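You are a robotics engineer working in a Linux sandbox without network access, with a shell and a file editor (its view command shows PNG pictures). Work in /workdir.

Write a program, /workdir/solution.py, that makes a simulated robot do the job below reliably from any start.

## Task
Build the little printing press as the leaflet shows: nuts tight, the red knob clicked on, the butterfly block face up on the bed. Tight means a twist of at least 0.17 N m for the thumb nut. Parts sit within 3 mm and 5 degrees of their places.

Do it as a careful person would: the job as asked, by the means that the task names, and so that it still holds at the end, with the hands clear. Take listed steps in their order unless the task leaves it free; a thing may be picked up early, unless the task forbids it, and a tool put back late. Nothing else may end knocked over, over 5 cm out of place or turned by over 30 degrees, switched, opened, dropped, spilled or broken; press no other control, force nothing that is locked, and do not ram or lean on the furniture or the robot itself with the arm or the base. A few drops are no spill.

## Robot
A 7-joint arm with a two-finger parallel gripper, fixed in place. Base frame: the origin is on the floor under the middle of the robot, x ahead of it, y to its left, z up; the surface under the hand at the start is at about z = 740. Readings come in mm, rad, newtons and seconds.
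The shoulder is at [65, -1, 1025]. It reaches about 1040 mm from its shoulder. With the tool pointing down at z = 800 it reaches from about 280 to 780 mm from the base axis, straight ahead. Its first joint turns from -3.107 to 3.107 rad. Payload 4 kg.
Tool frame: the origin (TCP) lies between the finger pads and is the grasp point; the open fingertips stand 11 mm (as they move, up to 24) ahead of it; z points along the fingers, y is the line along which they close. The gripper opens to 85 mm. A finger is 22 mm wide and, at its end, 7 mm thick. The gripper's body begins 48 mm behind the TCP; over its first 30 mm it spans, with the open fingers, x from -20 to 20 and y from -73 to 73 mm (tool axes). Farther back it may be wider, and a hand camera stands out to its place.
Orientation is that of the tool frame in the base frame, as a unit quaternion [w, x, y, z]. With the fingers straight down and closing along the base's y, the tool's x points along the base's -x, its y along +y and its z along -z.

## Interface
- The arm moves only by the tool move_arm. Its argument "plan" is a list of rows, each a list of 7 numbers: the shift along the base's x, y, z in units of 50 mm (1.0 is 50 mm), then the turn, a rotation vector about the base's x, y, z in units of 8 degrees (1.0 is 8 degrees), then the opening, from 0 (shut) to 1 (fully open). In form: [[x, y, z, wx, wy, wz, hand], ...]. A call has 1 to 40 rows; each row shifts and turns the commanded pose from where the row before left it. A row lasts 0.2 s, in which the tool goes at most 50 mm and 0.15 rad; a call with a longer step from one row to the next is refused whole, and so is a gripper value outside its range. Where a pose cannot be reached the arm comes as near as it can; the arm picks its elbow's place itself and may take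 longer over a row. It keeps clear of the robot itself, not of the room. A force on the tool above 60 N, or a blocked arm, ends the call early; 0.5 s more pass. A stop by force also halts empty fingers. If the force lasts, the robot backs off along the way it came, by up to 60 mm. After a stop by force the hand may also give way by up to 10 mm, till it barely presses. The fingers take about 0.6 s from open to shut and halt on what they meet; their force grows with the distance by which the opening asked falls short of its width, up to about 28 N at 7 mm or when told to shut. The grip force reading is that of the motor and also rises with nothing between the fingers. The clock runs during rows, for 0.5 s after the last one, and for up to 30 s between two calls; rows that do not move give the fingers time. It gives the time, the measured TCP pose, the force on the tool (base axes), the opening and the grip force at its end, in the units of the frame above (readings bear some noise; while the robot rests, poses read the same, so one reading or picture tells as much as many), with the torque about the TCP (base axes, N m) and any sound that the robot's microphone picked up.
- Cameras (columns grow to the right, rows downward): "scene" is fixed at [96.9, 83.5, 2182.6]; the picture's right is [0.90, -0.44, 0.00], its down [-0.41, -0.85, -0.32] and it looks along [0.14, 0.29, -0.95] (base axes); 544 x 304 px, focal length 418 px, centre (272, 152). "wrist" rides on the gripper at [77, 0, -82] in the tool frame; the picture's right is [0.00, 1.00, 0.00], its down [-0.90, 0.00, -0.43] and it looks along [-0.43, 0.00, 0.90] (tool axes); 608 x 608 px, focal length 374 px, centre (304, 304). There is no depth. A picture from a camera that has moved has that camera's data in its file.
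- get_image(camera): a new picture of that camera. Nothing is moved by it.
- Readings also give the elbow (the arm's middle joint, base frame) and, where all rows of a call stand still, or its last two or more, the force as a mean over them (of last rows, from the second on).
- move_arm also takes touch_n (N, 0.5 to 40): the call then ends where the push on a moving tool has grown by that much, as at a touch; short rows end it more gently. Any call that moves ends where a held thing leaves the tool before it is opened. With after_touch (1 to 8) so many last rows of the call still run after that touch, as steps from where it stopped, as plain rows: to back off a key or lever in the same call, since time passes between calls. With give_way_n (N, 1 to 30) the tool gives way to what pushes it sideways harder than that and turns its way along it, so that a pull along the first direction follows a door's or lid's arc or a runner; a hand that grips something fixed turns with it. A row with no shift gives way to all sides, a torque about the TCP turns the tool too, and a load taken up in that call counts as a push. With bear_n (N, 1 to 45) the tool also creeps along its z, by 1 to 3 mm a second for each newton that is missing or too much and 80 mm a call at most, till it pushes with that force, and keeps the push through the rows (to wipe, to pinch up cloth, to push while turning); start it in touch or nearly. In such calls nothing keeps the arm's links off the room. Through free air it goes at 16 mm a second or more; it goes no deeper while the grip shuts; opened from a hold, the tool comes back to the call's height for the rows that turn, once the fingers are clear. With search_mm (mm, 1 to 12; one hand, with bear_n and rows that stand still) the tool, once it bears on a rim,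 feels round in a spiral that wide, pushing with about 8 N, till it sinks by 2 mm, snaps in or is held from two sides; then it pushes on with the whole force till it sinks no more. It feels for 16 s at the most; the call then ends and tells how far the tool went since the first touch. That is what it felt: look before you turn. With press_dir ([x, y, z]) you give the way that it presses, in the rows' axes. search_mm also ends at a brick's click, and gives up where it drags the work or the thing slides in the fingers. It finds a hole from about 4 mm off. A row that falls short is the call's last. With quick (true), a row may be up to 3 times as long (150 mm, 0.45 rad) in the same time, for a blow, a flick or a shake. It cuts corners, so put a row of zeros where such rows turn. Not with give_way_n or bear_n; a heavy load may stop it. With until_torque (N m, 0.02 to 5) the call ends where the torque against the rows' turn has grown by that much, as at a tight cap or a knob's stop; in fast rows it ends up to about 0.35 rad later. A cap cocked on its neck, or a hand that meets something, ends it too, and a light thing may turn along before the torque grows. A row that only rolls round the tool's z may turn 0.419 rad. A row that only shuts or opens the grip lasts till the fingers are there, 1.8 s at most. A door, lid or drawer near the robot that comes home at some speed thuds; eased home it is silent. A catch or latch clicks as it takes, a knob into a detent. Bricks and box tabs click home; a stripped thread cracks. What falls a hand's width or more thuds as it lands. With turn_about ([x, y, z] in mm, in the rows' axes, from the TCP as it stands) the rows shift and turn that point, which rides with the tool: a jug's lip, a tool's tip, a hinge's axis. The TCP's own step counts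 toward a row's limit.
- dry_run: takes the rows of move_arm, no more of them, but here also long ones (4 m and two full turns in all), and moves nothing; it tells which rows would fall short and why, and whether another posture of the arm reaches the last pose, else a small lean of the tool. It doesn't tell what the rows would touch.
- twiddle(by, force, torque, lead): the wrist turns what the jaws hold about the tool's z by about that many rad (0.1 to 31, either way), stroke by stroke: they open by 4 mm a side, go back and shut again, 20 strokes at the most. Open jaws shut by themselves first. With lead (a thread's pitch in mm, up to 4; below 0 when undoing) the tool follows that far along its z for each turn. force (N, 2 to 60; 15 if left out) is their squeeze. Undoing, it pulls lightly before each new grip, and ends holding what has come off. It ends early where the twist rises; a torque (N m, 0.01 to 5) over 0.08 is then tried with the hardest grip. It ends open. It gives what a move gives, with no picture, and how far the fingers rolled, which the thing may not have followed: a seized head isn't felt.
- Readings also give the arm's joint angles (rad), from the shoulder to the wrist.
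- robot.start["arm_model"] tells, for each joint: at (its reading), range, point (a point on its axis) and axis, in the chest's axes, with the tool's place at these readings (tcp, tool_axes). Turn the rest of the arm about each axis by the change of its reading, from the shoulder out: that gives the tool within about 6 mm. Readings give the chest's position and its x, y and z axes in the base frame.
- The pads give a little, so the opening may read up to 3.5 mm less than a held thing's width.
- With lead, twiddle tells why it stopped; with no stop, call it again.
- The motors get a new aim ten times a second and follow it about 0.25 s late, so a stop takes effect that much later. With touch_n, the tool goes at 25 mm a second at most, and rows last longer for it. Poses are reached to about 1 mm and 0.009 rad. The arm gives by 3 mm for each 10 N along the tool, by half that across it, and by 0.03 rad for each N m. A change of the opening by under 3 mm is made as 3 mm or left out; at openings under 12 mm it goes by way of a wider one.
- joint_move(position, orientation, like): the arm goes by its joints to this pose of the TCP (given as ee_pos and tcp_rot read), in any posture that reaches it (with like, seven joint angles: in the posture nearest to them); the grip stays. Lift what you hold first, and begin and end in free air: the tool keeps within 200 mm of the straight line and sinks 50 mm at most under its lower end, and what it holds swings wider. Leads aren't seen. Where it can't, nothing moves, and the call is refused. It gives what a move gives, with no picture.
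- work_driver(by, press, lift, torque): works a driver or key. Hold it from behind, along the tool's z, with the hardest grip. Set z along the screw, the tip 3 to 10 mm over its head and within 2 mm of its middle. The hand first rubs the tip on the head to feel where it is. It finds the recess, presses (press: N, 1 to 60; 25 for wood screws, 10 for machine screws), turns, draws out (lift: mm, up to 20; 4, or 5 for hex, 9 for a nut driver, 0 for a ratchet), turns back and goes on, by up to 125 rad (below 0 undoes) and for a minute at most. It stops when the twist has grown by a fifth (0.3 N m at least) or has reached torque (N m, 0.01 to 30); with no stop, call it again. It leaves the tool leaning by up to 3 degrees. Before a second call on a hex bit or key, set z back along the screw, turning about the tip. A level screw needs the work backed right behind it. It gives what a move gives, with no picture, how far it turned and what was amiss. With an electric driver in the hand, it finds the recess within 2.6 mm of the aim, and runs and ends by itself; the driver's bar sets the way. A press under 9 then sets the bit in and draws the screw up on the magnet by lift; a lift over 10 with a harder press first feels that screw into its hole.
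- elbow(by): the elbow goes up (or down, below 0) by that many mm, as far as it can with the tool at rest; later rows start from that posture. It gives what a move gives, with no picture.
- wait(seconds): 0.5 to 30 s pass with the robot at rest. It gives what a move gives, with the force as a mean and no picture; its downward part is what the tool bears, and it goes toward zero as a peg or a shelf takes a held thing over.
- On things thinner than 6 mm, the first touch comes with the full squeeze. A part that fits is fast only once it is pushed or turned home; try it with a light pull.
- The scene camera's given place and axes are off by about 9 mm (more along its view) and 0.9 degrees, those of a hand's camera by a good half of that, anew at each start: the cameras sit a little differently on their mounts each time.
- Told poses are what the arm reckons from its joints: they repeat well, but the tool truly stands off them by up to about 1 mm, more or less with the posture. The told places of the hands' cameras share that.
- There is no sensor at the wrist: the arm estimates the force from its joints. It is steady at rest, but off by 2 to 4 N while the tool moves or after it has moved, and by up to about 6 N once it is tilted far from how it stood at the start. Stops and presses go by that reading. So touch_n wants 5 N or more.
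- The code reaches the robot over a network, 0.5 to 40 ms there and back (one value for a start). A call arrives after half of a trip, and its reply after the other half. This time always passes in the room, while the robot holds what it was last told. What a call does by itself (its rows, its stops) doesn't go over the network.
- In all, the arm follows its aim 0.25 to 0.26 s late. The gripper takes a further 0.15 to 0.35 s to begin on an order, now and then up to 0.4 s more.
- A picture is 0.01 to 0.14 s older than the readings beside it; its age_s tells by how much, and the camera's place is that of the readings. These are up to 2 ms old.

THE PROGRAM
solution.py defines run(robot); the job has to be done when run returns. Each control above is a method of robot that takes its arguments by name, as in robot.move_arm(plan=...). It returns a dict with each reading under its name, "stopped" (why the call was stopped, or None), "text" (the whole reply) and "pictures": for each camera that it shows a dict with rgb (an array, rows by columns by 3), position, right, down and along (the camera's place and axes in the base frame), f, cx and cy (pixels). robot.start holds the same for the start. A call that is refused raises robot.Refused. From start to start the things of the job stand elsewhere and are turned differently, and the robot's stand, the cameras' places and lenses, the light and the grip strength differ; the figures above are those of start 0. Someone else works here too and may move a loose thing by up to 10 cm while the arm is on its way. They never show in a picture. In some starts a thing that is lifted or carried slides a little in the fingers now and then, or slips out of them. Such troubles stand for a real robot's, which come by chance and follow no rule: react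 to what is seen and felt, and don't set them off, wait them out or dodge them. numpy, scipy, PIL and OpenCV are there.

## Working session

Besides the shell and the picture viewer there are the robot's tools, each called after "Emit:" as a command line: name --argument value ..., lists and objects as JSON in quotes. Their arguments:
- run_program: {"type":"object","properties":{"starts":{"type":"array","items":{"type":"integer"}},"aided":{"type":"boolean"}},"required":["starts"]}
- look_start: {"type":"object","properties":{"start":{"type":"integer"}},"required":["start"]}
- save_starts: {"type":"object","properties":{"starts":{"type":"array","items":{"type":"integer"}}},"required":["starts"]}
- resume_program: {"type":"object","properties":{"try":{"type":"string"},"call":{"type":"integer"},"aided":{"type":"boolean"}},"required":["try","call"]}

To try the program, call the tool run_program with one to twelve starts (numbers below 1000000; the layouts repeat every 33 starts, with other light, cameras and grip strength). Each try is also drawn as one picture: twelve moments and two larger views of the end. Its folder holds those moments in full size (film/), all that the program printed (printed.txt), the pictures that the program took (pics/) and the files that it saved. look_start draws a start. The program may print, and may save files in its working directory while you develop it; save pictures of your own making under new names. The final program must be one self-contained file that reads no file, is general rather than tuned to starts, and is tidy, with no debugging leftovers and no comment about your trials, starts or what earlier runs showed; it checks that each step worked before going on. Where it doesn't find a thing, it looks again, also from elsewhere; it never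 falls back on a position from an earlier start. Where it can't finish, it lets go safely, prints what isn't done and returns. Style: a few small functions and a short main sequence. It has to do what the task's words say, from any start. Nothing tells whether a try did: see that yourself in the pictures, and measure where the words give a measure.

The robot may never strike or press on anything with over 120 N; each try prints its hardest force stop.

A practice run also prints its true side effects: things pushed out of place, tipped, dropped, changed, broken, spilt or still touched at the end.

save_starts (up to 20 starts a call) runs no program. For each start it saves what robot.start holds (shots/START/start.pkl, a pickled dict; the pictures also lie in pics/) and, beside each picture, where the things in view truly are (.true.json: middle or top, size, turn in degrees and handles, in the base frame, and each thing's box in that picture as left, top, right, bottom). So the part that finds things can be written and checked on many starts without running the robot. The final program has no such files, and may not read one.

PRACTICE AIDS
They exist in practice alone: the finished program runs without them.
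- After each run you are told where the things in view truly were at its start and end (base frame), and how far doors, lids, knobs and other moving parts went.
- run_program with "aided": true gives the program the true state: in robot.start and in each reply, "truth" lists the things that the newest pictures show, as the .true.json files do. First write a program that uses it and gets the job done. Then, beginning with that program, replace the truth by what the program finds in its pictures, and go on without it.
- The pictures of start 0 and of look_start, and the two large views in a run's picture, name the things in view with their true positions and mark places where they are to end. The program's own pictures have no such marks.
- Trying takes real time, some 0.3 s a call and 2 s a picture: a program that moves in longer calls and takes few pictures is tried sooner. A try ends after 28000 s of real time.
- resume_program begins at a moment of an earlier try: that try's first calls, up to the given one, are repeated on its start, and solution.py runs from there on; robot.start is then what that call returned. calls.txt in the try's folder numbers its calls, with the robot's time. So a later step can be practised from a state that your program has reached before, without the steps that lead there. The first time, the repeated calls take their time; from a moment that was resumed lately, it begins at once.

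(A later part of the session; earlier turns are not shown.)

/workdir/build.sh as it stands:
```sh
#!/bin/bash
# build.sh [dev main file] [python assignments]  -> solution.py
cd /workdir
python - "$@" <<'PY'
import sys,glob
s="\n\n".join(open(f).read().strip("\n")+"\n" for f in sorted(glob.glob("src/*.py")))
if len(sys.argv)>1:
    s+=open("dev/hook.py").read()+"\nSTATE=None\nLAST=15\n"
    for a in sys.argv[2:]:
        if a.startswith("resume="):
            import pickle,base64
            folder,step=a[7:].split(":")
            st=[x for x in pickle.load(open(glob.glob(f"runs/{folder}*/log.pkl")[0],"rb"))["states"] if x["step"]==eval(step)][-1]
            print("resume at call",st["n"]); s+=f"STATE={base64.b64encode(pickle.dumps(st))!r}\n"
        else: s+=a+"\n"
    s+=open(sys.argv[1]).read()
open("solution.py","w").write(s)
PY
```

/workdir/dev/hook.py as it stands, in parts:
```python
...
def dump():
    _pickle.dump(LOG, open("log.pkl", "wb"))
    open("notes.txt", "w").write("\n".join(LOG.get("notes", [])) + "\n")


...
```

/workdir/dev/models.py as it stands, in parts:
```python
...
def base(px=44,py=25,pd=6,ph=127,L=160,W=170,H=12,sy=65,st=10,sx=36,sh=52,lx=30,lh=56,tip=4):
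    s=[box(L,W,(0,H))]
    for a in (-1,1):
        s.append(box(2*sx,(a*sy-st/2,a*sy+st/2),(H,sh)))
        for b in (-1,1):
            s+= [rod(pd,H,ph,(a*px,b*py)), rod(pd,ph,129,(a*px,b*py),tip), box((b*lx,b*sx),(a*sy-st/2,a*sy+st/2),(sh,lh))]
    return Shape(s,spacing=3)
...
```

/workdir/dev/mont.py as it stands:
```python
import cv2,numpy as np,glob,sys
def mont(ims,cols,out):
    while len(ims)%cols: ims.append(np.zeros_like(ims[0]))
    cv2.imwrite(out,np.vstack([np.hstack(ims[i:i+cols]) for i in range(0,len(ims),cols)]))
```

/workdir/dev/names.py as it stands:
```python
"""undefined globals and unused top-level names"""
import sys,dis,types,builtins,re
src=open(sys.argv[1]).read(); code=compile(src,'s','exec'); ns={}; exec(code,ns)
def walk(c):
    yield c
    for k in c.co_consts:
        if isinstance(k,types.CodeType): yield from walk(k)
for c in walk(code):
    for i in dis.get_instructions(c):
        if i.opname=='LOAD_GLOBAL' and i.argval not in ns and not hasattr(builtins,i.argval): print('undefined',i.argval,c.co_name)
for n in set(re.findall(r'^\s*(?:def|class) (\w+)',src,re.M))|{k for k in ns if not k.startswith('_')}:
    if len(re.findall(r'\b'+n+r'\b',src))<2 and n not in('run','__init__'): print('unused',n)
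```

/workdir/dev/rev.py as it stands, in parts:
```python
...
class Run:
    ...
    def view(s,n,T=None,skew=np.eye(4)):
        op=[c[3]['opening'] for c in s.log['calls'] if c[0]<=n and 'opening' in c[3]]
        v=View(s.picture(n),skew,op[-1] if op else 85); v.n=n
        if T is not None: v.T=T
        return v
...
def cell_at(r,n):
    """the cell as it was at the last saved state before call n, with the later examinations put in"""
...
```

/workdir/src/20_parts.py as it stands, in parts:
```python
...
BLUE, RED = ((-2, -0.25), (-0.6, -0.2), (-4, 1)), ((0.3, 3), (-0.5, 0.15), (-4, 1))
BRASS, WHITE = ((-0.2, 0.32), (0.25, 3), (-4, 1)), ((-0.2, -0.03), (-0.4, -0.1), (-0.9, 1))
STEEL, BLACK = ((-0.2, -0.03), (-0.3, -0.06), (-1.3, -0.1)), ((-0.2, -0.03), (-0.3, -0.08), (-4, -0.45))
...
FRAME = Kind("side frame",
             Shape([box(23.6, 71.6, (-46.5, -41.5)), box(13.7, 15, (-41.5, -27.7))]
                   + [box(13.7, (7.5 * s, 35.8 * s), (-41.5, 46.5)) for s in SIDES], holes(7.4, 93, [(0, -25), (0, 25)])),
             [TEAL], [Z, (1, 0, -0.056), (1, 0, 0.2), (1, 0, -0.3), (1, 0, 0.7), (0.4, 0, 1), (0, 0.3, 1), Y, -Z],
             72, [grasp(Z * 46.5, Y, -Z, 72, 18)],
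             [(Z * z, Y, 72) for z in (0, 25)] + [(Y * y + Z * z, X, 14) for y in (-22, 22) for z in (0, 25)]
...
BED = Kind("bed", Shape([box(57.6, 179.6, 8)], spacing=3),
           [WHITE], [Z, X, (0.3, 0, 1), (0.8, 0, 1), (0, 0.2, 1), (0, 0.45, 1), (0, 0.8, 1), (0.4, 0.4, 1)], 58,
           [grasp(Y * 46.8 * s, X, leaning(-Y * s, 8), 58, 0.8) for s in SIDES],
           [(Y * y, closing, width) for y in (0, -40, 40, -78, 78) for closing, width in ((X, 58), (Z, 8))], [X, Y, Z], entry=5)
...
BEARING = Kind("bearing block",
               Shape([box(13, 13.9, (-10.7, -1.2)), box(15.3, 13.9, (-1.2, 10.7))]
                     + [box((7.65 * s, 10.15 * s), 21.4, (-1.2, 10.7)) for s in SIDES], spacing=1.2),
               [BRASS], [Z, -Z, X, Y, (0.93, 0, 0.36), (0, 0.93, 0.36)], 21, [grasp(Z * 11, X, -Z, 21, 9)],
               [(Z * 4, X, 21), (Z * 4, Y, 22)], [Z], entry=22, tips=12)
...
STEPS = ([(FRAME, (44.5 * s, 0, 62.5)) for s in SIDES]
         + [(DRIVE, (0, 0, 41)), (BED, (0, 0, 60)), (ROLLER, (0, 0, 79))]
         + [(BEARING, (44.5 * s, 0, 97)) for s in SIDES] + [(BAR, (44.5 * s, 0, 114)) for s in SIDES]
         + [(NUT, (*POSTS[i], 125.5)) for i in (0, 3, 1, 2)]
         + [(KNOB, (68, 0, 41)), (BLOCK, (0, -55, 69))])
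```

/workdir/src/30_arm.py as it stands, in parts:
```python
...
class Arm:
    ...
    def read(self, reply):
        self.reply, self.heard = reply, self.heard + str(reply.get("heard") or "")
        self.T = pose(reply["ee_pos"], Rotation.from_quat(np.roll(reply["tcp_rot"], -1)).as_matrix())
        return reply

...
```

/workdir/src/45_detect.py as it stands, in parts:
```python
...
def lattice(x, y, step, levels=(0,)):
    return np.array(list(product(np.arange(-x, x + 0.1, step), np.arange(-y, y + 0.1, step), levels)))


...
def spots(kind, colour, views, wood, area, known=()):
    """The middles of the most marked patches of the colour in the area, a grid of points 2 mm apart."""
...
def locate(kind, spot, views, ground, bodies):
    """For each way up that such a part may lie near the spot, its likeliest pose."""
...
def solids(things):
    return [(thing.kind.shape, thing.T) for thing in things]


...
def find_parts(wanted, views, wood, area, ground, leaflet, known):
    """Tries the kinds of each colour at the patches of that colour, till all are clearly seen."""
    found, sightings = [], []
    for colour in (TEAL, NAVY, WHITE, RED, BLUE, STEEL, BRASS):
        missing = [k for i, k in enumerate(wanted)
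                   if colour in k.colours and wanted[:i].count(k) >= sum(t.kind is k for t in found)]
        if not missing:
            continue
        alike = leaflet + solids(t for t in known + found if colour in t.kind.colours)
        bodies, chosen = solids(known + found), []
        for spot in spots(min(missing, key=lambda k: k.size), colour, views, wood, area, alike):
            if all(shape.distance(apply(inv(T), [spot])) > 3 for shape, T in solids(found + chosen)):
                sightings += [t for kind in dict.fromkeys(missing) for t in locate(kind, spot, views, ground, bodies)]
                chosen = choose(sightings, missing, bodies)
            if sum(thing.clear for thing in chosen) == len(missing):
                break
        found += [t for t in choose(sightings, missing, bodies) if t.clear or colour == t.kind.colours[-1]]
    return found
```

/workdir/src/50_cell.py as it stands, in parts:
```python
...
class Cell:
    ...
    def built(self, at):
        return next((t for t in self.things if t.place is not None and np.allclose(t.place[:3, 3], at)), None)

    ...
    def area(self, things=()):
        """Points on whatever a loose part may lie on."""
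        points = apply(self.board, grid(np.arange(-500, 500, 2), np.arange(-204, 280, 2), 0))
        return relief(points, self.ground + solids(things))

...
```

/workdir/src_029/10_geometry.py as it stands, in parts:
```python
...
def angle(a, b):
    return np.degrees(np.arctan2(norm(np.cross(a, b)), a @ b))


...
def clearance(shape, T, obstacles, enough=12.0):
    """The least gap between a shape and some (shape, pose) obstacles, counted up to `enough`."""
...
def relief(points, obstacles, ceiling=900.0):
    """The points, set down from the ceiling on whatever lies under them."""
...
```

```bash
cd /workdir && cat src/70_skills.py; cat dev/rev.py dev/hook.py dev/m_full.py
```

```text
# ---------------------------------------------------------------- taking and placing

THREAD, SNUG, TIGHT = 5.8, 0.18, 0.3


class Hold:
    """A part in the fingers: its width there, its pose T in the tool's frame, and the two poses at the taking."""

    def __init__(self, thing, width, T):
        self.thing, self.kind, self.width, self.T = thing, thing.kind, width, T
        self.source, self.tool = thing.T, thing.T @ inv(T)


def levelled(cell, thing, T, quality, views):
    """The pose set exactly level and on the ground, where the part lies so."""
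    kind, up = thing.kind, max(FACES, key=lambda up: T[2, :3] @ up)
    tilt, found = swing(T[:3, :3] @ up, Z), 0
    level = nudge(T, np.r_[O, tilt])
    lying = grounded(kind, level, relief(T[:3, 3], cell.ground[:2])[2])
    if apart(level, lying) < 5:
        level, found = fit(kind.shape, lying, views, LEVEL, (3, 2, 1.5, 1), cell.bodies(thing))
    note("levelled", round(norm(tilt)), round(quality, 2), round(found, 2))
    if kind is FRAME and up[2] < 1 or norm(tilt) > (18 if found > quality - 0.05 else 5):
        return T
    return pose(level[:3, 3], cell.board[:3, :3]) if kind is NUT and up[2] > 0 else level


def examine(cell, thing):
    """Looks at a part from close by, from two sides: at the knob from both its faces, to see which has the hub."""
    kind, spot, others = thing.kind, thing.T[:3, 3], cell.bodies(thing)
    sides = [(heading(thing.T[:3, 0] * s) - bearing(spot), -10) if kind is KNOB else (50 * s, 0) for s in SIDES]
    views = [cell.look(spot, 160 + kind.size, *side) for side in sides]
    if angle(*(view.T[:3, 3] - spot for view in views)) < 18:
        views.append(cell.look(spot, 160 + kind.size, 0, 50))
    rivals = {t.kind for t in cell.loose() if t.kind.colours[0] == kind.colours[0]}
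    seen = [t for rival in rivals for t in locate(rival, spot, views, cell.ground, others)]
    seen.append(sighting(kind, *fit(kind.shape, thing.T, views, LOOSE, covers=others), views))
    best = max(seen, key=lambda t: t.merit)
    note("examine", kind.name, best.kind.name, round(best.quality, 2), round(best.merit), np.round(offset(thing.T, best.T)[:3], 1), round(angle(best.T[:3, 2], Z)))
    if best.kind is not kind or best.quality < 0.5 or best.merit < max(30, kind.size * 0.6):
        raise Trouble(f"the {kind.name} is no longer where it was")
    seen = [sighting(kind, *fit(kind.shape, best.T @ turn, views, LOOSE, covers=others), views) for turn in kind.likenesses]
    note("likenesses", sorted({(round(t.merit), round(angle(t.T[:3, 2], best.T[:3, 2]) / 90), round(angle(t.T[:3, 0], best.T[:3, 0]) / 90)) for t in seen})[::-1][:6])
    best = max(seen, key=lambda t: t.merit)
    thing.T = levelled(cell, thing, cell.topside(kind, best.T), best.quality, views)


def seize(cell, thing, grip, width):
    """Grasps the part, after a last look at it, unless the press is in the way of that."""
    arm, kind = cell.arm, thing.kind
    cell.travel(back(thing.T @ grip, 45), opening_for(width))
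    spread = (3, 3, 0.02, 0.02, 0.02, 0.02 if kind is NUT else 3)
    lengthways = apply(pose(turn=Z * heading((thing.T @ grip)[:3, 0])), lattice(kind.size // 2, 0, 1))
    view = cell.snap()
    if len(view.outline(kind.shape, thing.T, cell.bodies(thing))) > 25:
        T, quality = seek(kind.shape, [thing.T], lengthways, [view], spread, cell.bodies(thing))
        note("last look", round(quality, 2), np.round(offset(thing.T, T), 1))
        if quality < 0.4 or apart(T, thing.T) > 8:
            raise Trouble(f"the {kind.name} is no longer where it was")
        thing.T = T
    tool = thing.T @ grip
    arm.follow([back(tool, 42)], step=13)
    blocked = arm.push(42 * tool[:3, 2], 8) and apart(arm.T, tool) > 2
    if blocked or not -4.5 < arm.grip(0) - width < 2.5:
        note("opening", arm.reply["opening"], blocked, np.round(offset(tool, arm.T), 1))
        arm.grip(opening_for(width))
        arm.follow([back(tool, 45)], step=13)
        raise Trouble(f"the fingers missed the {kind.name}")
    cell.hold = Hold(thing, width, nudge(inv(grip), offset(inv(grip), inv(arm.T) @ thing.T) * (1, 0, 1, 0, 1, 0)))


def take(cell, thing, grip, width):
    seize(cell, thing, grip, width)
    if cell.arm.push(Z * 25, 16):
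        release(cell)
        raise Trouble(f"the {thing.kind.name} is stuck")


def release(cell):
    arm, hold = cell.arm, cell.hold
    hold.thing.T, cell.hold = arm.T @ hold.T, None
    arm.grip(hold.width + 6)
    arm.follow([back(arm.aim, 45)], step=13, rest=1)


def see_held(hold, view):
    """Finds how the part sits in the fingers: as it was grasped, unless a slide explains the picture clearly better."""
    shape, T = hold.kind.shape, view.tool @ hold.T
    kept = fit(shape, T, [view], (2, 0.3, 0.02, 0.2, 0.02, 0.2), (4, 3, 2, 1.5, 1, 1), frame=view.tool)
    pivot = view.tool @ pose(Z * (fingertip(hold.width) - 6))
    poses = [pivot @ pose(turn=Y * a) @ inv(pivot) @ T for a in range(-24, 25, 2)]
    moves = lattice(max(9, hold.kind.size // 3), 0, 1, np.arange(-3, 15)) @ view.tool[:3, :3].T
    slid = seek(shape, poses, moves, [view], (3, 0.3, 3, 0.2, 3, 0.2), frame=view.tool)
    U, quality = slid if slid[1] > kept[1] + 0.1 else kept
    note("held", "SLID" * (U is slid[0]), *[f"{q:.2f} {np.round(offset(hold.T, inv(view.tool) @ V)[[0, 2, 4]], 1)}" for V, q in (kept, slid)])
    hold.thing.T, hold.T = U, inv(view.tool) @ U
    return quality


def usable(cell, tool):
    """Whether the hand can get there with what it holds."""
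    span, _, flex, _ = posture(tool)
    return span < 728 and flex < 115 and cell.room(tool, cell.hold.width, cell.hold.thing, 1) > -1


def set_down(cell, T, tool):
    """Leaves the held part in the pose T; where it has slid too far for that, with the tool in its planned pose."""
    arm, hold = cell.arm, cell.hold
    cell.travel(pose(Z * 40) @ tool)
    see_held(hold, cell.snap())
    arm.follow([pose(Z * 30) @ (T @ inv(hold.T) if usable(cell, T @ inv(hold.T)) else tool)], step=13)
    arm.push(Z * -30.5, 6)
    release(cell)


def put_back(cell):
    """Takes what is still in the fingers back to where it came from."""
    if cell.hold and cell.hold.thing.place is not None:
        release(cell)
    if cell.hold and cell.holds():
        set_down(cell, cell.hold.source, cell.hold.tool)
    cell.hold = None


def shift(cell, thing, goal):
    """Lifts a part and sets it down where it is easier to take; tells whether there was a way to."""
    plan = plan_shift(cell, thing, thing.T, goal)
    if plan:
        grip, width, T = plan
        note("shift", thing.kind.name, width, round(angle(T[:3, 2], Z)), round(angle((thing.T @ grip)[:3, 2], -Z)), round(angle((T @ grip)[:3, 2], -Z)))
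        take(cell, thing, grip, width)
        set_down(cell, T, T @ grip)
        thing.T = settled(thing.kind, thing.T)
    return bool(plan)


def drag(cell, thing):
    """Slides a part that no grasp reaches into the open, with the shut fingers on top of it."""
    arm, (tool, way) = cell.arm, plan_drag(cell, thing)
    cell.travel(pose(Z * 25) @ tool)
    note("drag", thing.kind.name, np.round(way), round(angle(tool[:3, 2], -Z)))
    if arm.push(Z * -30, 6):
        note("touch", np.round(offset(tool, arm.T)[:3], 1))
        arm.wipe(way)
        note("wiped", np.round(offset(tool, arm.T)[:3], 1), arm.reply["contact_force"], arm.reply["stopped"])
        thing.T = pose(way) @ thing.T
    arm.shift(Z * 30)


def fetch(cell, kind, at):
    """Takes such a part by a grasp that will put it in its place, and gives that place.

    Where need be, the part is first turned or brought nearer, a neighbour is moved away, or the part is slid clear.
    """
    goal, moved = cell.base.T @ pose(at), []
    part = min((t for t in cell.loose() if t.kind is kind), key=lambda t: apart(t.T, goal), default=None)
    for _ in range(7 if part else 0):
        moved = moved or [part]
        neighbours = [t for t in cell.loose() if t not in moved and clearance(t.kind.shape, t.T, solids([part]), 22) < 22]
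        for thing in [part] + neighbours:
            examine(cell, thing)
            plan = thing.kind is kind and plan_build(cell, thing, thing.T, goal)
            if plan:
                take(cell, thing, plan[0], kind.grip)
                return inv(cell.base.T) @ plan[1]
            if shift(cell, thing, goal if thing.kind is kind else cell.base.T @ pose(dict(STEPS)[thing.kind])):
                moved.append(thing)
                break
        else:
            drag(cell, part)
    raise Trouble(f"the {kind.name} can't be taken" if part else f"no {kind.name} was found")


# ---------------------------------------------------------------- building the press


def see_base(cell, views, site=None):
    """Fits the base anew, best near the site."""
    T, quality = fit(BASE.shape, cell.base.T, views, (4, 4, 0.02, 0.01, 0.01, 0.5), covers=cell.bodies(cell.base), focus=site)
    note("base", round(quality, 2), np.round(offset(cell.base.T, T)[[0, 1, 5]], 1))
    if quality < 0.4:
        raise Trouble("the base is no longer where it was")
    cell.set_base(T)


def guide_for(cell, kind, place):
    """The built-in part that a bearing or the knob has to fit."""
    guides = [t for t in cell.things if t.kind is {BEARING: FRAME, KNOB: DRIVE}.get(kind)]
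    return min(guides, key=lambda t: apart(t.place, place), default=None)


def see_stub(cell, place):
    """Finds the end of the drive roller, which the knob will hide."""
    roller, site = guide_for(cell, KNOB, place), (cell.base.T @ place)[:3, 3]
    views = [cell.look(site, 190, heading(cell.base.T[:3, 0]) - bearing(site) + turn) for turn in (-35, 35)]
    see_base(cell, views)
    roller.T, quality = fit(DRIVE.shape, cell.base.T @ roller.place, views, (1, 1, 1, 0.01, 0.01, 0.01), covers=cell.bodies(roller), focus=site)
    note("stub", round(quality, 2), np.round(offset(roller.place, inv(cell.base.T) @ roller.T), 1))


def sight(cell, place):
    """From a picture of the held part and the press: the tool's pose with the part in its place."""
    view, hold, kind = cell.snap(), cell.hold, cell.hold.kind
    if not cell.holds() or see_held(hold, view) < 0.4:
        raise Trouble(f"the {kind.name} has slipped")
    see_base(cell, [view], (cell.base.T @ place)[:3, 3] + Z * (kind.entry + kind.shape.low[2]) * (kind is not KNOB))
    goal, guide = cell.base.T @ place, guide_for(cell, kind, place)
    if guide:
        nominal = cell.base.T @ guide.place
        if kind is BEARING:
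            guide.T, _ = fit(FRAME.shape, nominal, [view], (1, 1, 0.02, 0.02, 0.02, 1), covers=cell.bodies(guide), focus=goal[:3, 3])
        goal = guide.T @ inv(nominal) @ goal
    if not usable(cell, goal @ inv(hold.T)):
        raise Trouble(f"the {kind.name} sits badly in the fingers")
    return goal @ inv(hold.T)


def work_in(arm, kind, tool, way):
    """Pushes the held part in; where it catches, presses a little, or feels for the hole. Gives the way that is left."""
    def left():
        return way @ offset(tool, arm.T)[:3]
    for attempt in range(5):
        arm.push(way * -(left() + 1), 7)
        note("insert", kind.name, attempt, round(left(), 1), np.round(offset(tool, arm.T), 1), arm.reply["contact_force"], arm.heard)
        caught = left()
        if caught < kind.seat:
            break
        arm.push(way * -3.5, 10)
        note("press", round(caught - left(), 1))
        if left() > caught - 2:
            arm.feel(-way)
    return left()


def click_on(arm, tool, way):
    """Pushes the knob home till it is heard to snap, and draws the roller back to its middle."""
    for force in (12, 18, 25):
        if not arm.heard:
            arm.push(way * -(2 + force / 3), force)
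            note("push", force, round(way @ offset(tool, arm.T)[:3], 1), arm.reply["contact_force"], arm.heard)
    arm.follow([tool], step=2)
    note("pull", round(way @ offset(tool, arm.T)[:3], 1), arm.reply["contact_force"], arm.heard)
    return "snap" in arm.heard and "pop" not in arm.heard


def insert(cell, place):
    """Brings the held part into its place. A nut that sinks past the thread is upside down and comes out again."""
    arm, hold, kind = cell.arm, cell.hold, cell.hold.kind
    way = way_in(kind, cell.base.T)
    cell.travel(pose(way * (kind.entry + 20)) @ cell.base.T @ place @ inv(hold.T))
    tool = sight(cell, place)
    arm.follow([pose(way * (kind.entry + 5)) @ tool], step=5, rest=1)
    arm.heard = ""
    with suppress(Trouble):
        left = work_in(arm, kind, tool, way)
        if kind is NUT and left < THREAD / 2:
            hold.T, hold.source = hold.T @ OVER, hold.source @ OVER
        elif left < kind.seat and (kind is not KNOB or click_on(arm, tool, way)):
            return
    note("out", arm.reply["stopped"])
    arm.follow([pose(way * (kind.entry + 10)) @ tool], step=8)
    raise Trouble(f"the {kind.name} doesn't go into its place")


def tighten(cell, nut):
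    """Runs a nut down its thread till it is snug, and gives it a short last pull, which may end in a slip."""
    arm, left = cell.arm, THREAD
    site = nut.place[:3, 3] + Z * (fingertip(NUT.grip) - 4)
    over = apply(cell.base.T, site + Z * 45)
    cell.travel(pose(over) @ down(bearing(over)), NUT.grip + 8)
    see_base(cell, [cell.snap()], nut.T[:3, 3])
    at = apply(cell.base.T, site)
    for _ in range(12):
        turn, snug = arm.screw(at + Z * np.clip(left, 0, 2.6), np.clip(2 * np.pi * left + 3, 6, 11), SNUG)
        left = 0 if snug else left - turn / (2 * np.pi)
        if snug and (arm.screw(at, 0.7, TIGHT)[1] or turn < 0.2):
            return arm.follow([back(arm.aim, 45)], step=13)
    raise Trouble("a thumb nut doesn't come tight")


def centre(cell, bed):
    """Slides the bed along its supports till it is seen to lie in the middle."""
    ends = [grasp(Y * 86 * s, X * side, -Z, BED.grip, 2) for s in SIDES for side in SIDES]
    for _ in range(3):
        views = [cell.look(bed.T[:3, 3], 260, turn) for turn in (-50, 50)]
        see_base(cell, views)
        goal = cell.base.T @ bed.place
        bed.T, quality = seek(BED.shape, [goal], lattice(0, 30, 1) @ goal[:3, :3].T, views, LEVEL, cell.bodies(bed))
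        miss = goal[:3, 1] * (goal[:3, 1] @ offset(bed.T, goal)[:3])
        grips = [grip for grip in ends if leeway(cell, bed, bed.T @ grip, BED.grip) > 0]
        note("centre", np.round(offset(bed.place, inv(cell.base.T) @ bed.T), 1), round(quality, 2), len(grips))
        if norm(miss) < 1.2 or quality < 0.5 or not grips:
            return
        seize(cell, bed, min(grips, key=lambda grip: strain(bed.T @ grip)), BED.grip)
        cell.arm.shift(miss)
        release(cell)


def misfit(kind, T, goal):
    """How far any corner of the part is from where it belongs."""
    corners = kind.shape.corners if kind.axis is None else np.outer(kind.shape.corners @ kind.axis, kind.axis)
    return norm(apply(T, corners) - apply(goal, corners), axis=1).max()


def in_place(cell, thing, views, play=0):
    """Whether the pictures show the part in its place, or up to `play` above it."""
    kind, goal = thing.kind, cell.base.T @ thing.place
    for U in (pose(Z * z) @ goal for z in range(0, play + 1, 3)):
        T, quality = fit(kind.shape, U, views, (2, 2, 0.7, 1.5, 1.5, 2), covers=cell.bodies(thing))
        note("SEATED", kind.name, np.round(offset(thing.place, inv(cell.base.T) @ T), 1), round(quality, 2), round(misfit(kind, T, U), 1))
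        if quality > (0.46 if kind is NUT else 0.57) and misfit(kind, T, U) < 3.5:
            return True
    return False


def seated(cell, thing, play=0):
    """Whether the part is seen in its place from one side or another."""
    thing.T = cell.base.T @ thing.place
    for turn in (0, 60, -60):
        views = [cell.look(thing.T[:3, 3], 230, turn)]
        see_base(cell, views, thing.T[:3, 3])
        if in_place(cell, thing, views, play):
            return True
    return False


def dropped_in(cell, place):
    """Whether the part left the fingers right over its place, so that it may have fallen into it."""
    miss = offset(cell.arm.T @ cell.hold.T, cell.base.T @ place)[:2]
    return not cell.holds() and cell.hold.kind is not KNOB and norm(miss) < 20


def build(cell, kind, at):
    """One step of the leaflet, or what is left of it."""
    if not cell.built(at):
        if kind is KNOB:
            see_stub(cell, pose(at))
        place = fetch(cell, kind, at)
        try:
            insert(cell, place)
        except Trouble:
            if not dropped_in(cell, place):
                raise
        cell.hold.thing.place = place
        release(cell)
    thing = cell.built(at)
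    if kind is BED:
        centre(cell, thing)
    if not seated(cell, thing, 6 * (kind is NUT)):
        thing.place = None
        raise Trouble(f"the {kind.name} doesn't sit in its place")
    if kind is NUT:
        tighten(cell, thing)


def front(cell, views):
    """The base serves either way round. The knob goes to the side with the yellow splash, if the arm reaches there."""
    def merit(T):
        splash = apply(T, grid(np.arange(45, 60), np.arange(-82, -70), 15.7))
        knobs = [T @ pose(dict(STEPS)[KNOB] + X * margin) for margin in (-6, 6)]
        return (all(any(ways_to_build(KNOB, grip, knob) for grip in KNOB.grasps) for knob in knobs)
                + mosaic(views, [painted(view, BRASS, cell.wood) for view in views], splash)[0].mean())
    return max((cell.base.T @ turn for turn in BASE.turns), key=merit)
"""review of a run: overlays of the logged fits"""
import sys,pickle,glob,json;sys.path.insert(0,'/workdir/dev')
from mont import *
for f in sorted(glob.glob('/workdir/src/*.py')): exec(open(f).read())
exec(open('/workdir/dev/hook.py').read().split('class Recorder')[0])
np.set_printoptions(suppress=True,precision=2,linewidth=200)
SH={n:k.shape for n,k in _ALL.items()}; SH['base']=BASE.shape
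class Run:
    def __init__(s,name):
        s.dir=glob.glob(f'/workdir/runs/{name}*')[0]; s.log=pickle.load(open(s.dir+'/log.pkl','rb'))
        s.calls={c[0]:c for c in s.log['calls']}; s.fits=s.log['fits']
        pics=sorted(glob.glob(s.dir+'/pics/*_wrist.png'),key=lambda f:int(f.split('/')[-1].split('_')[0]))
        ns=[c[0] for c in s.log['calls'] if c[1]=='get_image' and c[2]['camera']=='wrist']
        s.ns=ns; s.pics=dict(zip(ns[::-1],pics[::-1])); s.pics[0]=pics[0]
    def picture(s,n):
        f=s.pics[n][:-4]
        j=json.load(open(f+'.json')); 
        p=dict(rgb=cv2.imread(f+'.png')[:,:,::-1].copy())
        p.update(j); return p
    def view(s,n,T=None,skew=np.eye(4)):
        op=[c[3]['opening'] for c in s.log['calls'] if c[0]<=n and 'opening' in c[3]]
        v=View(s.picture(n),skew,op[-1] if op else 85); v.n=n
        if T is not None: v.T=T
        return v
def draw(v,items,centre=None,half=150,size=500):
    c=np.array([304,304]) if centre is None else v.pixels(centre)
    k=size/(2*half); M=np.array([[k,0,size/2-k*c[0]],[0,k,size/2-k*c[1]]])
    im=cv2.warpAffine(np.uint8(v.image[:,:,::-1]),M,(size,size),flags=cv2.INTER_CUBIC)
    for i,(shape,T) in enumerate(items):
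        idx=v.outline(shape,T,[o for j,o in enumerate(items) if j!=i])
        for p in v.pixels(apply(T,shape.points[idx])):
            q=M@np.r_[p,1]; cv2.circle(im,(int(q[0]*8),int(q[1]*8)),8,[(0,255,0),(255,0,255),(0,255,255),(255,255,0)][i%4],-1,cv2.LINE_AA,3)
    cv2.putText(im,str(getattr(v,'n','')),(4,16),0,.5,(255,255,255),2);cv2.putText(im,str(getattr(v,'n','')),(4,16),0,.5,(0,0,0),1)
    return im
def show(run,ns,half=150,size=500,cols=3,out='/workdir/pics/a.png',centre=True):
    ims=[]
    for n in ns:
        fs=[f for f in run.fits if any(m==n for m,_ in f[5])]
        if not fs: ims.append(draw(run.view(n),[],None,304,size)); continue
        v=run.view(n,[T for m,T in fs[-1][5] if m==n][0])
        items=[(SH[f[1]],f[3]) for f in fs if f[1] in SH]
        c=[f[3][:3,3] for f in fs if f[1]!='base']
        ims.append(draw(v,items,c[0] if c and centre else None,half,size))
    mont(ims,cols,out)
def note(*a): print('   note',*a)
def cell_at(r,n):
    """the cell as it was at the last saved state before call n, with the later examinations put in"""
    s=[s for s in r.log['states'] if s['n']<n][-1]; cell=Cell.__new__(Cell); cell.hold=None
    cell.skew,cell.base,cell.wood,cell.leaflet=s['skew'],Thing(BASE,s['base']),s['wood'],[(LEAFLET,s['leaflet'])]; cell.set_board(s['board']); cell.things=[]
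    for name,T,place in s['things']: cell.things.append(Thing(_ALL[name],T)); cell.things[-1].place=place
    for f in r.fits:
        if f[0] in('examine','levelled') and s['n']<f[5][0][0]<=n:
            t=min((t for t in cell.loose() if t.kind.name==f[1]),key=lambda t:apart(t.T,f[3])); t.T=upright(t.kind,f[3]); cell.last=t
    return cell


# ================================================================ development only
import pickle as _pickle, base64 as _b64, time as _time, traceback as _tb
KINDS_BY_NAME = {"side frame": FRAME, "drive roller": DRIVE, "press bed": BED, "top roller": ROLLER, "bearing block": BEARING,
                 "bridge bar": BAR, "thumb nut": NUT, "drive knob": KNOB, "butterfly printing block": BLOCK}
_ALL = {k.name: k for k in KINDS_BY_NAME.values()}
LOG = dict(calls=[], fits=[], states=[], truth=[])


class Recorder:
    def __init__(self, robot):
        self._r, self.start, self.Refused, self.n = robot, robot.start, robot.Refused, 0
        LOG["truth"].append((0, robot.start.get("truth")))

    def __getattr__(self, name):
        f = getattr(self._r, name)

        def call(**k):
            r = f(**k)
            self.n += 1
            for p in (r.get("pictures") or {}).values():
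                p["n"] = self.n
            if r.get("truth"):
                LOG["truth"].append((self.n, r["truth"]))
            LOG["calls"].append((self.n, name, {a: (b if a != "plan" else np.float32(b)) for a, b in k.items()},
                                 {a: b for a, b in r.items() if a not in ("pictures", "truth")}))
            return r
        return call


_View_init = View.__init__


def _init(self, picture, *a, **k):
    _View_init(self, picture, *a, **k)
    self.n = picture.get("n", 0)


View.__init__ = _init
_fit = fit


def _shape_name(shape):
    return next((n for n, k in _ALL.items() if k.shape is shape), "base" if shape is BASE.shape else "other")


def fit(shape, T, views, *a, **k):
    U, q = _fit(shape, T, views, *a, **k)
    import sys
    LOG["fits"].append((sys._getframe(1).f_code.co_name, _shape_name(shape), T, U, q, [(v.n, v.T.copy()) for v in views]))
    return U, q


def save_state(cell, step):
    s = dict(step=step, n=cell.robot.n, skew=cell.skew, board=cell.board, base=cell.base.T, aim=cell.arm.aim, opening=cell.arm.opening, wood=cell.wood,
             leaflet=cell.leaflet[0][1], things=[(t.kind.name, t.T, t.place) for t in cell.things])
    LOG["states"].append(_pickle.loads(_pickle.dumps(s)))


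def load_state(cell, s):
    cell.skew, cell.base, cell.wood, cell.leaflet = s["skew"], Thing(BASE, s["base"]), s["wood"], [(LEAFLET, s["leaflet"])]
    cell.arm.aim, cell.arm.opening = s["aim"], s["opening"]
    cell.set_board(s["board"])
    cell.things = []
    for name, T, place in s["things"]:
        cell.things.append(Thing(_ALL[name], T)); cell.things[-1].place = place


def note(*a):
    last = next((c for c in LOG["calls"][::-1] if "time_s" in c[3]), (0, 0, 0, dict(time_s=0)))
    LOG.setdefault("notes", []).append(f"{len(LOG['calls'])} t{last[3]['time_s']:.0f} " + " ".join(str(x) for x in a))


def dump():
    _pickle.dump(LOG, open("log.pkl", "wb"))
    open("notes.txt", "w").write("\n".join(LOG.get("notes", [])) + "\n")


np.set_printoptions(suppress=True, linewidth=200)


_run = run


def run(robot):
    try:
        _run(Recorder(robot))
    except Exception:
        note(_tb.format_exc()); print(_tb.format_exc()[-500:])
    print(sum("TROUBLE" in n for n in LOG["notes"]), "troubles")
    dump()
```

```bash
cd /workdir && pkill -f t_all.py; diff <(cat src_029/45_detect.py) src/45_detect.py; grep -n "WHITE" src_029/*.py; ls runs | tail -50; cat dev/t_sur.py
```

```text
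10a11
>         self.clear = merit > max(kind.size * 0.8, 35 if quality > 0.6 else 90)
27a29,36
> def woodiness(view):
>     """How much each pixel looks like pale wood, counted from the grey of the table."""
>     warmth = np.log((view.image[..., 0] + 10) / (view.image[..., 2] + 10))
>     table = grid(np.arange(200, 800, 10), np.arange(-300, 800, 10), BOARD_TOP)
>     grey = np.percentile(np.r_[0, sample(warmth, view.pixels(table))[view.shows(table)]], 20)
>     return np.float32(np.interp(warmth - grey, (0.08, 0.25, 0.7, 0.9), (0, 1, 1, 0)))
> 
> 
29,33c38,41
<     """The board: a yellowish oblong on a grey ground, with its long side towards the robot."""
<     warmth = [(v.image[..., 0] - v.image[..., 2]) / (v.image[..., 0] + v.image[..., 2] + 20) for v in views]
<     around = np.pad(np.zeros((68, 158), np.float32), 5, constant_values=-1)
<     inside = np.pad(np.ones((64, 154), np.float32), 7)
<     found = []
---
>     """The board: a wooden oblong on a grey ground, with its long side towards the robot."""
>     inside = np.pad(np.ones((31, 76), np.float32), 4)
>     around = np.pad(np.zeros((35, 80), np.float32), 2, constant_values=1)
>     maps, found = [woodiness(view) for view in views], []
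35,38c43,47
<         points = apply(pose(turn=Z * yaw), grid(np.arange(-750, 750, 5), np.arange(130, 950, 5), BOARD_TOP))
<         image, seen = mosaic(views, warmth, points)
<         score = sum(cv2.matchTemplate(image.clip(0, 0.25), k, cv2.TM_CCORR)
<                     / (cv2.matchTemplate(seen, abs(k), cv2.TM_CCORR) + 0.2 * abs(k).sum()) for k in (inside, around))
---
>         points, score = apply(pose(turn=Z * yaw), grid(np.arange(-750, 750, 10), np.arange(130, 950, 10), BOARD_TOP)), 0
>         for view, image in zip(views, maps):
>             wood, seen, rim, rim_seen = (cv2.matchTemplate(m, k / k.sum(), cv2.TM_CCORR)
>                                          for k in (inside, around) for m in mosaic([view], [image], points))
>             score += (wood * rim_seen - rim * seen) / (seen + rim_seen + 0.05)
40c49
<         found.append((best, pose(points[j + 38:j + 40, i + 83:i + 85].mean((0, 1)), Z * yaw)))
---
>         found.append((best, pose(points[j + 19, i + 41:i + 43].mean(0), Z * yaw)))
69a79,80
>     if colour is WHITE:
>         image *= area[..., 2] > BOARD_TOP - 1  # The table round the board is white too.
73c84,88
<     return points[peaks][np.argsort(-blobs[peaks])[:14]]
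---
>     for peak, spot in sorted(zip(blobs[peaks], points[peaks]), key=lambda pair: -pair[0])[:14]:
>         patch = points[blobs > 0.3 * peak]
>         for _ in range(3):
>             spot = patch[norm((patch - spot)[:, :2], axis=1) < 0.55 * kind.size].mean(0)
>         yield spot
76c91
< def supports(spot, reach, obstacles):
---
> def supports(spot, reach, ground, bodies):
78c93,94
<     tops = np.unique(relief(spot + lattice(reach, reach, reach / 2), obstacles)[:, 2].round())[:3]
---
>     points = spot + lattice(reach, reach, reach / 2)
>     tops = np.unique(np.r_[relief(points, ground + bodies), relief(points, ground)][:, 2].round())[:3]
107c123
<     shifts = lattice(reach, reach, 2.3, supports(spot, min(kind.size / 3, 20), ground + bodies))
---
>     shifts = lattice(reach, reach, 2.3, supports(spot, min(kind.size / 3, 20), ground, bodies))
111c127,130
<         yield sighting(kind, *seek(kind.shape, poses, shifts, views, LOOSE, bodies), views)
---
>         thing = sighting(kind, *seek(kind.shape, poses, shifts, views, LOOSE, bodies), views)
>         yield thing
>         if thing.clear and kind.size > 100:
>             break
122c141,142
<         if (thing.quality > 0.45 and sum(t.kind is thing.kind for t in chosen) < wanted.count(thing.kind)
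---
>         if (thing.quality > 0.4 and sum(t.kind is thing.kind for t in chosen) < wanted.count(thing.kind)
>                 and all(apart(t.T, thing.T) > 11 for t in chosen)
130c150
<     found = []
---
>     found, sightings = [], []
137c157
<         bodies, sightings, chosen = solids(known + found), [], []
---
>         bodies, chosen = solids(known + found), []
142c162
<             if sum(thing.quality > 0.6 and thing.merit > 35 for thing in chosen) == len(missing):
---
>             if sum(thing.clear for thing in chosen) == len(missing):
144c164
<         found += chosen
---
>         found += [t for t in choose(sightings, missing, bodies) if t.clear or colour == t.kind.colours[-1]]
src_029/20_parts.py:70:BRASS, WHITE = ((-0.2, 0.32), (0.25, 3), (-4, 1)), ((-0.2, -0.05), (-0.4, -0.13), (-0.2, 1))
src_029/20_parts.py:99:BED = Kind("bed", Shape([box(57.6, 179.6, 8)], spacing=3), [WHITE], [Z], 58,
src_029/45_detect.py:131:    for colour in (TEAL, NAVY, WHITE, RED, BLUE, STEEL, BRASS):
024_start219
024_start221
024_start223
024_start225
024_start227
025_start239
025_start242
025_start245
025_start249
025_start252
025_start256
025_start259
025_start260
025_start261
025_start263
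026_start249
027_start249
028_start264
028_start272
028_start273
028_start274
028_start278
028_start281
028_start282
028_start284
028_start291
028_start292
029_start265
029_start266
029_start267
029_start268
029_start280
029_start283
029_start286
029_start288
029_start290
029_start295
030_start18
030_start27
030_start5
031_start297
031_start298
031_start299
031_start300
031_start301
031_start302
031_start303
031_start304
031_start305
031_start306
exec(open('/workdir/dev/rev.py').read())
import time
# t_sur.py RUN n : repeats the survey that ended at call n
r=Run(sys.argv[1]); n=int(sys.argv[2]); cell=cell_at(r,n)
ns=[m for m in r.ns if m<=n][-10:]; views=[r.view(m,skew=cell.skew) for m in ns]
press=[cell.base]+[t for t in cell.things if t.place is not None]
wanted=[k for k,at in STEPS if not cell.built(at)]
t0=time.time(); found=find_parts(wanted,views,cell.wood,cell.area(press),cell.ground,cell.leaflet,press); print(len(wanted),len(found),round(time.time()-t0))
truth={}
for m,ts in r.log['truth']:
    if ns[0]<=m<=ns[-1]:
        for t in ts or []: truth[(t['name'],tuple(np.round(np.array(t['centre'])/8)))]=t
for t in found:
    c=[u for u in truth.values() if KINDS_BY_NAME.get(u['name']) is t.kind]; u=min(c,key=lambda u:norm(np.array(u['centre'])-t.T[:3,3])) if c else None
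    print(t.kind.name,round(t.quality,2),round(t.merit),t.clear,np.round(t.T[:3,3]),round(angle(t.T[:3,2],Z)),u and (round(norm(np.array(u['centre'])-t.T[:3,3])),u['tilt']))
mont([draw(v,[(t.kind.shape,t.T) for t in found],None,304,400) for v in views],4,'/workdir/pics/a.png')
```

```bash
cd /workdir && cat > dev/t_x.py <<'E'
exec(open('/workdir/dev/rev.py').read())
from multiprocessing import Pool
cv2.setNumThreads(1)
def note(*a): pass
VAR={'narrow':((-0.2,-0.05),(-0.4,-0.13),(-0.2,1)),'broad':((-0.2,-0.03),(-0.4,-0.1),(-0.9,1)),'mid':((-0.2,-0.04),(-0.4,-0.12),(-0.45,1))}
def one(name):
    global WHITE
    out=[]
    try: r=Run(name)
    except Exception as e: return out
    k=0
    for l in r.log.get('notes',[]):
        if ' found ' not in l or 'TROUBLE' in l: continue
        n=int(l.split()[0]); first=k==0; k+=1
        if k>4: break
        try: cell=cell_at(r,n+first)
        except Exception: continue
        if cell.built(dict(STEPS)[BED]): break
        ns=[m for m in r.ns if m<=n][-17 if first else -10:]; views=[r.view(m,skew=cell.skew) for m in ns]
        press=[cell.base]+[t for t in cell.things if t.place is not None]
        tr=[t for m,ts in r.log['truth'] if m<=n for t in ts or [] if t['name']=='press bed']
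        if not tr: continue
        true=np.array(tr[-1]['centre']); area=cell.area(press); row=[name,n,tr[-1]['tilt'],round(true[2])]
        for v,W in VAR.items():
            WHITE=W
            for mask in (0,1):
                sp=list(spots(BED,WHITE,views,cell.wood,area,cell.leaflet+(solids(press) if mask else [])))
                d=[norm((s-true)[:2]) for s in sp]
                row.append((round(d[0]) if d else 999, int(np.argmin(d)) if d else -1, round(min(d)) if d else 999))
        print(*row,flush=True); out.append(row)
    return out
ds=[d.split('/')[-1] for d in sorted(glob.glob('/workdir/runs/0[23]*')) if glob.glob(d+'/log.pkl') and d.split('/')[-1]>='024']
rows=sum(Pool(2).map(one,ds,1),[])
pickle.dump(rows,open('/tmp/bed.pkl','wb'))
E
OMP_NUM_THREADS=1 timeout 570 python dev/t_x.py > /tmp/bed.txt 2>&1; tail -3 /tmp/bed.txt; python - <<'E'
import pickle,numpy as np
rows=pickle.load(open('/tmp/bed.pkl','rb'))
for j,n in enumerate(['narrow','narrow+m','broad','broad+m','mid','mid+m']):
    d=np.array([r[4+j][0] for r in rows]); print(n,len(d),np.percentile(d,[50,90,100]),(d>20).sum())
for r in rows:
    if max(x[0] for x in r[4:])>20: print(*r)
E
```

```text
031_start304 67 0 753 (1, 0, 1) (1, 0, 1) (43, 1, 43) (4, 0, 4) (4, 1, 4) (4, 0, 4)
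031_start304 101 0 753 (4, 0, 4) (4, 0, 4) (44, 0, 44) (7, 0, 7) (7, 0, 7) (7, 0, 7)
031_start304 181 0 753 (1, 0, 1) (1, 0, 1) (17, 0, 17) (3, 0, 3) (2, 0, 2) (2, 0, 2)
narrow 99 [ 2.   7.2 30. ] 1
narrow+m 99 [ 2.  8. 29.] 2
broad 99 [  7.   33.2 157. ] 17
broad+m 99 [ 3.   7.2 30. ] 3
mid 99 [ 2.   6.2 30. ] 1
mid+m 99 [ 3.  7. 29.] 2
024_start210 35 0 753 (2, 0, 2) (3, 0, 3) (21, 0, 21) (3, 0, 3) (3, 1, 3) (3, 0, 3)
024_start213 35 0 753 (1, 0, 1) (1, 0, 1) (38, 0, 38) (2, 1, 2) (1, 1, 1) (1, 1, 1)
025_start263 35 0 753 (7, 0, 7) (8, 0, 8) (157, 1, 19) (10, 0, 10) (7, 0, 7) (7, 0, 7)
029_start265 134 0 753 (2, 0, 2) (2, 1, 2) (33, 0, 33) (3, 0, 3) (2, 0, 2) (2, 1, 2)
029_start265 402 0 753 (9, 0, 9) (9, 0, 9) (31, 0, 31) (8, 0, 8) (8, 0, 8) (8, 0, 8)
029_start265 676 0 753 (8, 0, 8) (8, 0, 8) (30, 0, 30) (8, 0, 8) (8, 0, 8) (8, 0, 8)
029_start267 35 0 753 (1, 0, 1) (2, 0, 2) (35, 1, 31) (2, 0, 2) (2, 0, 2) (2, 0, 2)
029_start288 218 21 786 (12, 0, 12) (20, 0, 20) (15, 0, 15) (27, 0, 27) (7, 0, 7) (21, 0, 21)
029_start288 242 21 786 (5, 0, 5) (22, 0, 22) (10, 0, 10) (26, 0, 26) (2, 0, 2) (20, 0, 20)
030_start5 35 0 753 (1, 0, 1) (2, 1, 1) (34, 0, 34) (1, 1, 1) (1, 1, 1) (1, 0, 1)
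031_start297 69 0 753 (9, 0, 9) (9, 0, 9) (26, 0, 26) (15, 0, 15) (14, 0, 14) (13, 0, 13)
031_start297 193 0 753 (2, 0, 2) (2, 0, 2) (24, 1, 15) (1, 1, 1) (1, 1, 1) (1, 1, 1)
031_start298 36 0 753 (2, 0, 2) (2, 0, 2) (21, 0, 21) (3, 0, 3) (2, 0, 2) (3, 1, 3)
031_start298 135 0 753 (30, 1, 13) (29, 1, 12) (50, 0, 50) (30, 1, 11) (30, 1, 12) (29, 1, 12)
031_start302 35 0 753 (3, 0, 3) (3, 0, 3) (36, 0, 36) (1, 1, 1) (1, 0, 1) (1, 1, 1)
031_start303 35 0 753 (14, 0, 14) (14, 0, 14) (44, 0, 44) (12, 0, 12) (13, 0, 13) (12, 0, 12)
031_start304 35 0 753 (2, 0, 2) (2, 0, 2) (40, 0, 40) (3, 0, 3) (2, 0, 2) (2, 0, 2)
031_start304 67 0 753 (1, 0, 1) (1, 0, 1) (43, 1, 43) (4, 0, 4) (4, 1, 4) (4, 0, 4)
031_start304 101 0 753 (4, 0, 4) (4, 0, 4) (44, 0, 44) (7, 0, 7) (7, 0, 7) (7, 0, 7)
```

```bash
cd /workdir && python - <<'E'
def sub(f,a,b,n=1):
    s=open(f).read(); assert s.count(a)==n,(a,s.count(a)); open(f,'w').write(s.replace(a,b))
sub('src/20_parts.py','((-0.2, -0.03), (-0.4, -0.1), (-0.9, 1))','((-0.2, -0.04), (-0.4, -0.12), (-0.45, 1))')
sub('src/45_detect.py','for shape, T in solids(found + chosen)):','for shape, T in solids(found + [t for t in chosen if t.clear])):')
E
(OMP_NUM_THREADS=1 timeout 560 python dev/t_all.py 031_start30[23] 1; OMP_NUM_THREADS=1 timeout 300 python dev/t_all.py 031_start298 2) 2>&1
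```

```text
031_start303 35 41 unclear []
031_start302 35 47 unclear [('drive roller', 0.57, 88), ('bearing block', 0.59, 46), ('bearing block', 0.54, 30)]
031_start298 36 40 unclear []
031_start298 135 42 unclear []
```

```bash
cd /workdir && cat > dev/t_x.py <<'E'
exec(open('/workdir/dev/rev.py').read())
def note(*a): pass
for name,n,kind,tn in (('031_start301',242,BEARING,'bearing block'),('031_start301',274,BEARING,'bearing block'),('029_start295',91,FRAME,'side frame')):
    r=Run(name); cell=cell_at(r,n)
    ns=[m for m in r.ns if m<=n][-10:]; views=[r.view(m,skew=cell.skew) for m in ns]
    press=[cell.base]+[t for t in cell.things if t.place is not None]
    tr=[t for m,ts in r.log['truth'] if ns[0]<=m<=n for t in ts or [] if t['name']==tn]
    true=min((np.array(t['centre']) for t in tr if all(norm(p.T[:3,3]-t['centre'])>10 for p in press[1:])),key=lambda c:norm((c-cell.base.T[:3,3])[:2]))
    col=kind.colours[0]
    alike=cell.leaflet+solids(t for t in press if col in t.kind.colours)
    sp=list(spots(kind,col,views,cell.wood,cell.area(press),alike)); print(name,true,[np.round(s-true).tolist() for s in sp if norm((s-true)[:2])<60],[i for i,s in enumerate(sp) if norm((s-true)[:2])<60])
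    for s in sp:
        if norm((s-true)[:2])<40:
            points = s + lattice(min(kind.size / 3, 20), min(kind.size / 3, 20), min(kind.size / 3, 20) / 2)
            print('  tops',np.unique(np.r_[relief(points, cell.ground + solids(press))][:, 2].round()))
            for t in locate(kind,s,views,cell.ground,solids(press)): print('   ',round(t.quality,2),round(t.merit),np.round(t.T[:3,3]-true),round(angle(t.T[:3,2],Z)))
E
OMP_NUM_THREADS=1 python dev/t_x.py
```

```text
031_start301 [413. 353. 853.] [[1.0, 4.0, -9.0], [39.0, 13.0, -72.0]] [1, 13]
  tops [764. 770. 813. 833. 835. 840. 842. 843. 858.]
    0.0 0 [ -5.  -7. -78.] 0
    0.0 0 [  9.  -9. -93.] 180
    0.0 0 [ -5.  -9. -76.] 90
    0.0 0 [ -5.  -9. -72.] 90
    0.0 0 [ -5.  -9. -76.] 69
    0.0 0 [ -7.  -9. -73.] 69
031_start301 [413. 353. 853.] [[0.0, 0.0, -5.0], [-13.0, -49.0, -78.0], [45.0, 14.0, -77.0]] [2, 11, 12]
  tops [770. 832. 834. 835. 837. 839. 841. 842. 843. 858.]
    0.44 17 [-1. -0. -7.] 3
    0.43 11 [  6.  -5. -41.] 177
    0.58 43 [  6.   3. -11.] 91
    0.42 16 [ -2.  -5. -11.] 91
    0.42 10 [ 12.  -1. -10.] 71
    0.41 8 [  3.  -3. -41.] 69
029_start295 [442. 466. 795.] [[-3.0, -2.0, -13.0]] [0]
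  tops [749. 764.]
    0.26 4 [17. 12.  8.] 0
    0.38 39 [ 13. -11. -37.] 86
    0.33 27 [ 11. -14. -29.] 78
    0.34 15 [ 14. -13. -31.] 105
    0.35 41 [  9.  -4. -10.] 49
    0.63 328 [ 1. -2. -1.] 26
```

```bash
cd /workdir && python - <<'E'
def sub(f,a,b,n=1):
    s=open(f).read(); assert s.count(a)==n,(a,s.count(a)); open(f,'w').write(s.replace(a,b))
sub('src/45_detect.py','''relief(points, ground)][:, 2].round())[:3]
''','''relief(points, ground)][:, 2].round())
    tops = np.union1d(tops[:3], tops[-2:])
''')
sub('dev/t_x.py',"round(angle(t.T[:3,2],Z)))","round(angle(t.T[:3,2],Z)),round(clearance(kind.shape,t.T,solids(press),0),1))")
E
OMP_NUM_THREADS=1 python dev/t_x.py
```

```text
031_start301 [413. 353. 853.] [[1.0, 4.0, -9.0], [39.0, 13.0, -72.0]] [1, 13]
  tops [764. 770. 813. 833. 835. 840. 842. 843. 858.]
    0.55 21 [ 9. -4.  2.] 4 -3.6
    0.45 12 [ 5. 10. 15.] 175 -0.8
    0.74 81 [-1. -0. -1.] 90 -1.2
    0.64 47 [-1.  1.  0.] 91 0
    0.63 9 [ -2.   0. -37.] 68 -11.7
    0.69 23 [  1.   1. -36.] 68 -12.7
031_start301 [413. 353. 853.] [[0.0, 0.0, -5.0], [-13.0, -49.0, -78.0], [45.0, 14.0, -77.0]] [2, 11, 12]
  tops [770. 832. 834. 835. 837. 839. 841. 842. 843. 858.]
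    0.42 15 [-3.  3.  7.] 7 0
    0.44 13 [ 0. -1. -3.] 173 -4.1
    0.73 138 [-1.  0.  0.] 90 0
    0.55 46 [-1.  1.  0.] 89 0
    0.4 15 [ 2. -4. -0.] 63 -0.1
    0.37 12 [-1. -0. -6.] 68 -5.8
029_start295 [442. 466. 795.] [[-3.0, -2.0, -13.0]] [0]
  tops [749. 764.]
    0.26 4 [17. 12.  8.] 0 -6.8
    0.38 39 [ 13. -11. -37.] 86 -5.7
    0.33 27 [ 11. -14. -29.] 78 -6.6
    0.34 15 [ 14. -13. -31.] 105 -5.8
    0.35 41 [  9.  -4. -10.] 49 -6.5
    0.63 328 [ 1. -2. -1.] 26 0
```

```bash
cd /workdir && OMP_NUM_THREADS=1 python dev/t_sur.py 029_start295 91 | head -5; ./build.sh dev/m_full.py && python dev/names.py solution.py; cat dev/sum.py
```

```text
15 15 51
side frame 0.87 479 True [730. 305. 795.] 0 (1, 0)
side frame 0.63 328 True [443. 464. 794.] 26 (3, 29)
top roller 0.77 225 True [230. 513. 774.] 0 (2, 90)
bed 0.74 400 True [336. 442. 753.] 0 (2, 0)
unused STATE
unused LAST
unused __getattr__
unused load_state
"""worst true offsets per run, and troubles"""
import sys,glob,os;sys.path.insert(0,'/workdir/dev')
from end import *
for d in sorted(glob.glob(f'/workdir/runs/{sys.argv[1]}*')):
    name=os.path.basename(d); last={}
    for n,k,i,dd,yaw in series(name): last[k,i]=(dd,yaw)
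    w=max(last.items(),key=lambda x:np.linalg.norm(x[1][0])); y=max(((abs(v[1]),k[0]) for k,v in last.items() if 'nut' not in k[0]))
    print(name,len(last),'parts; worst',w[0][0],w[1][0],'yaw',y,'knob',last.get(('drive knob',0),[None])[0],open(d+'/printed.txt').read().strip().replace('\n',' | ')[:100])
    for l in open(d+'/notes.txt'):
        if 'TROUBLE' in l: print('     ',l.strip().replace('; the commanded pose is now the measured one','')[:130])
```

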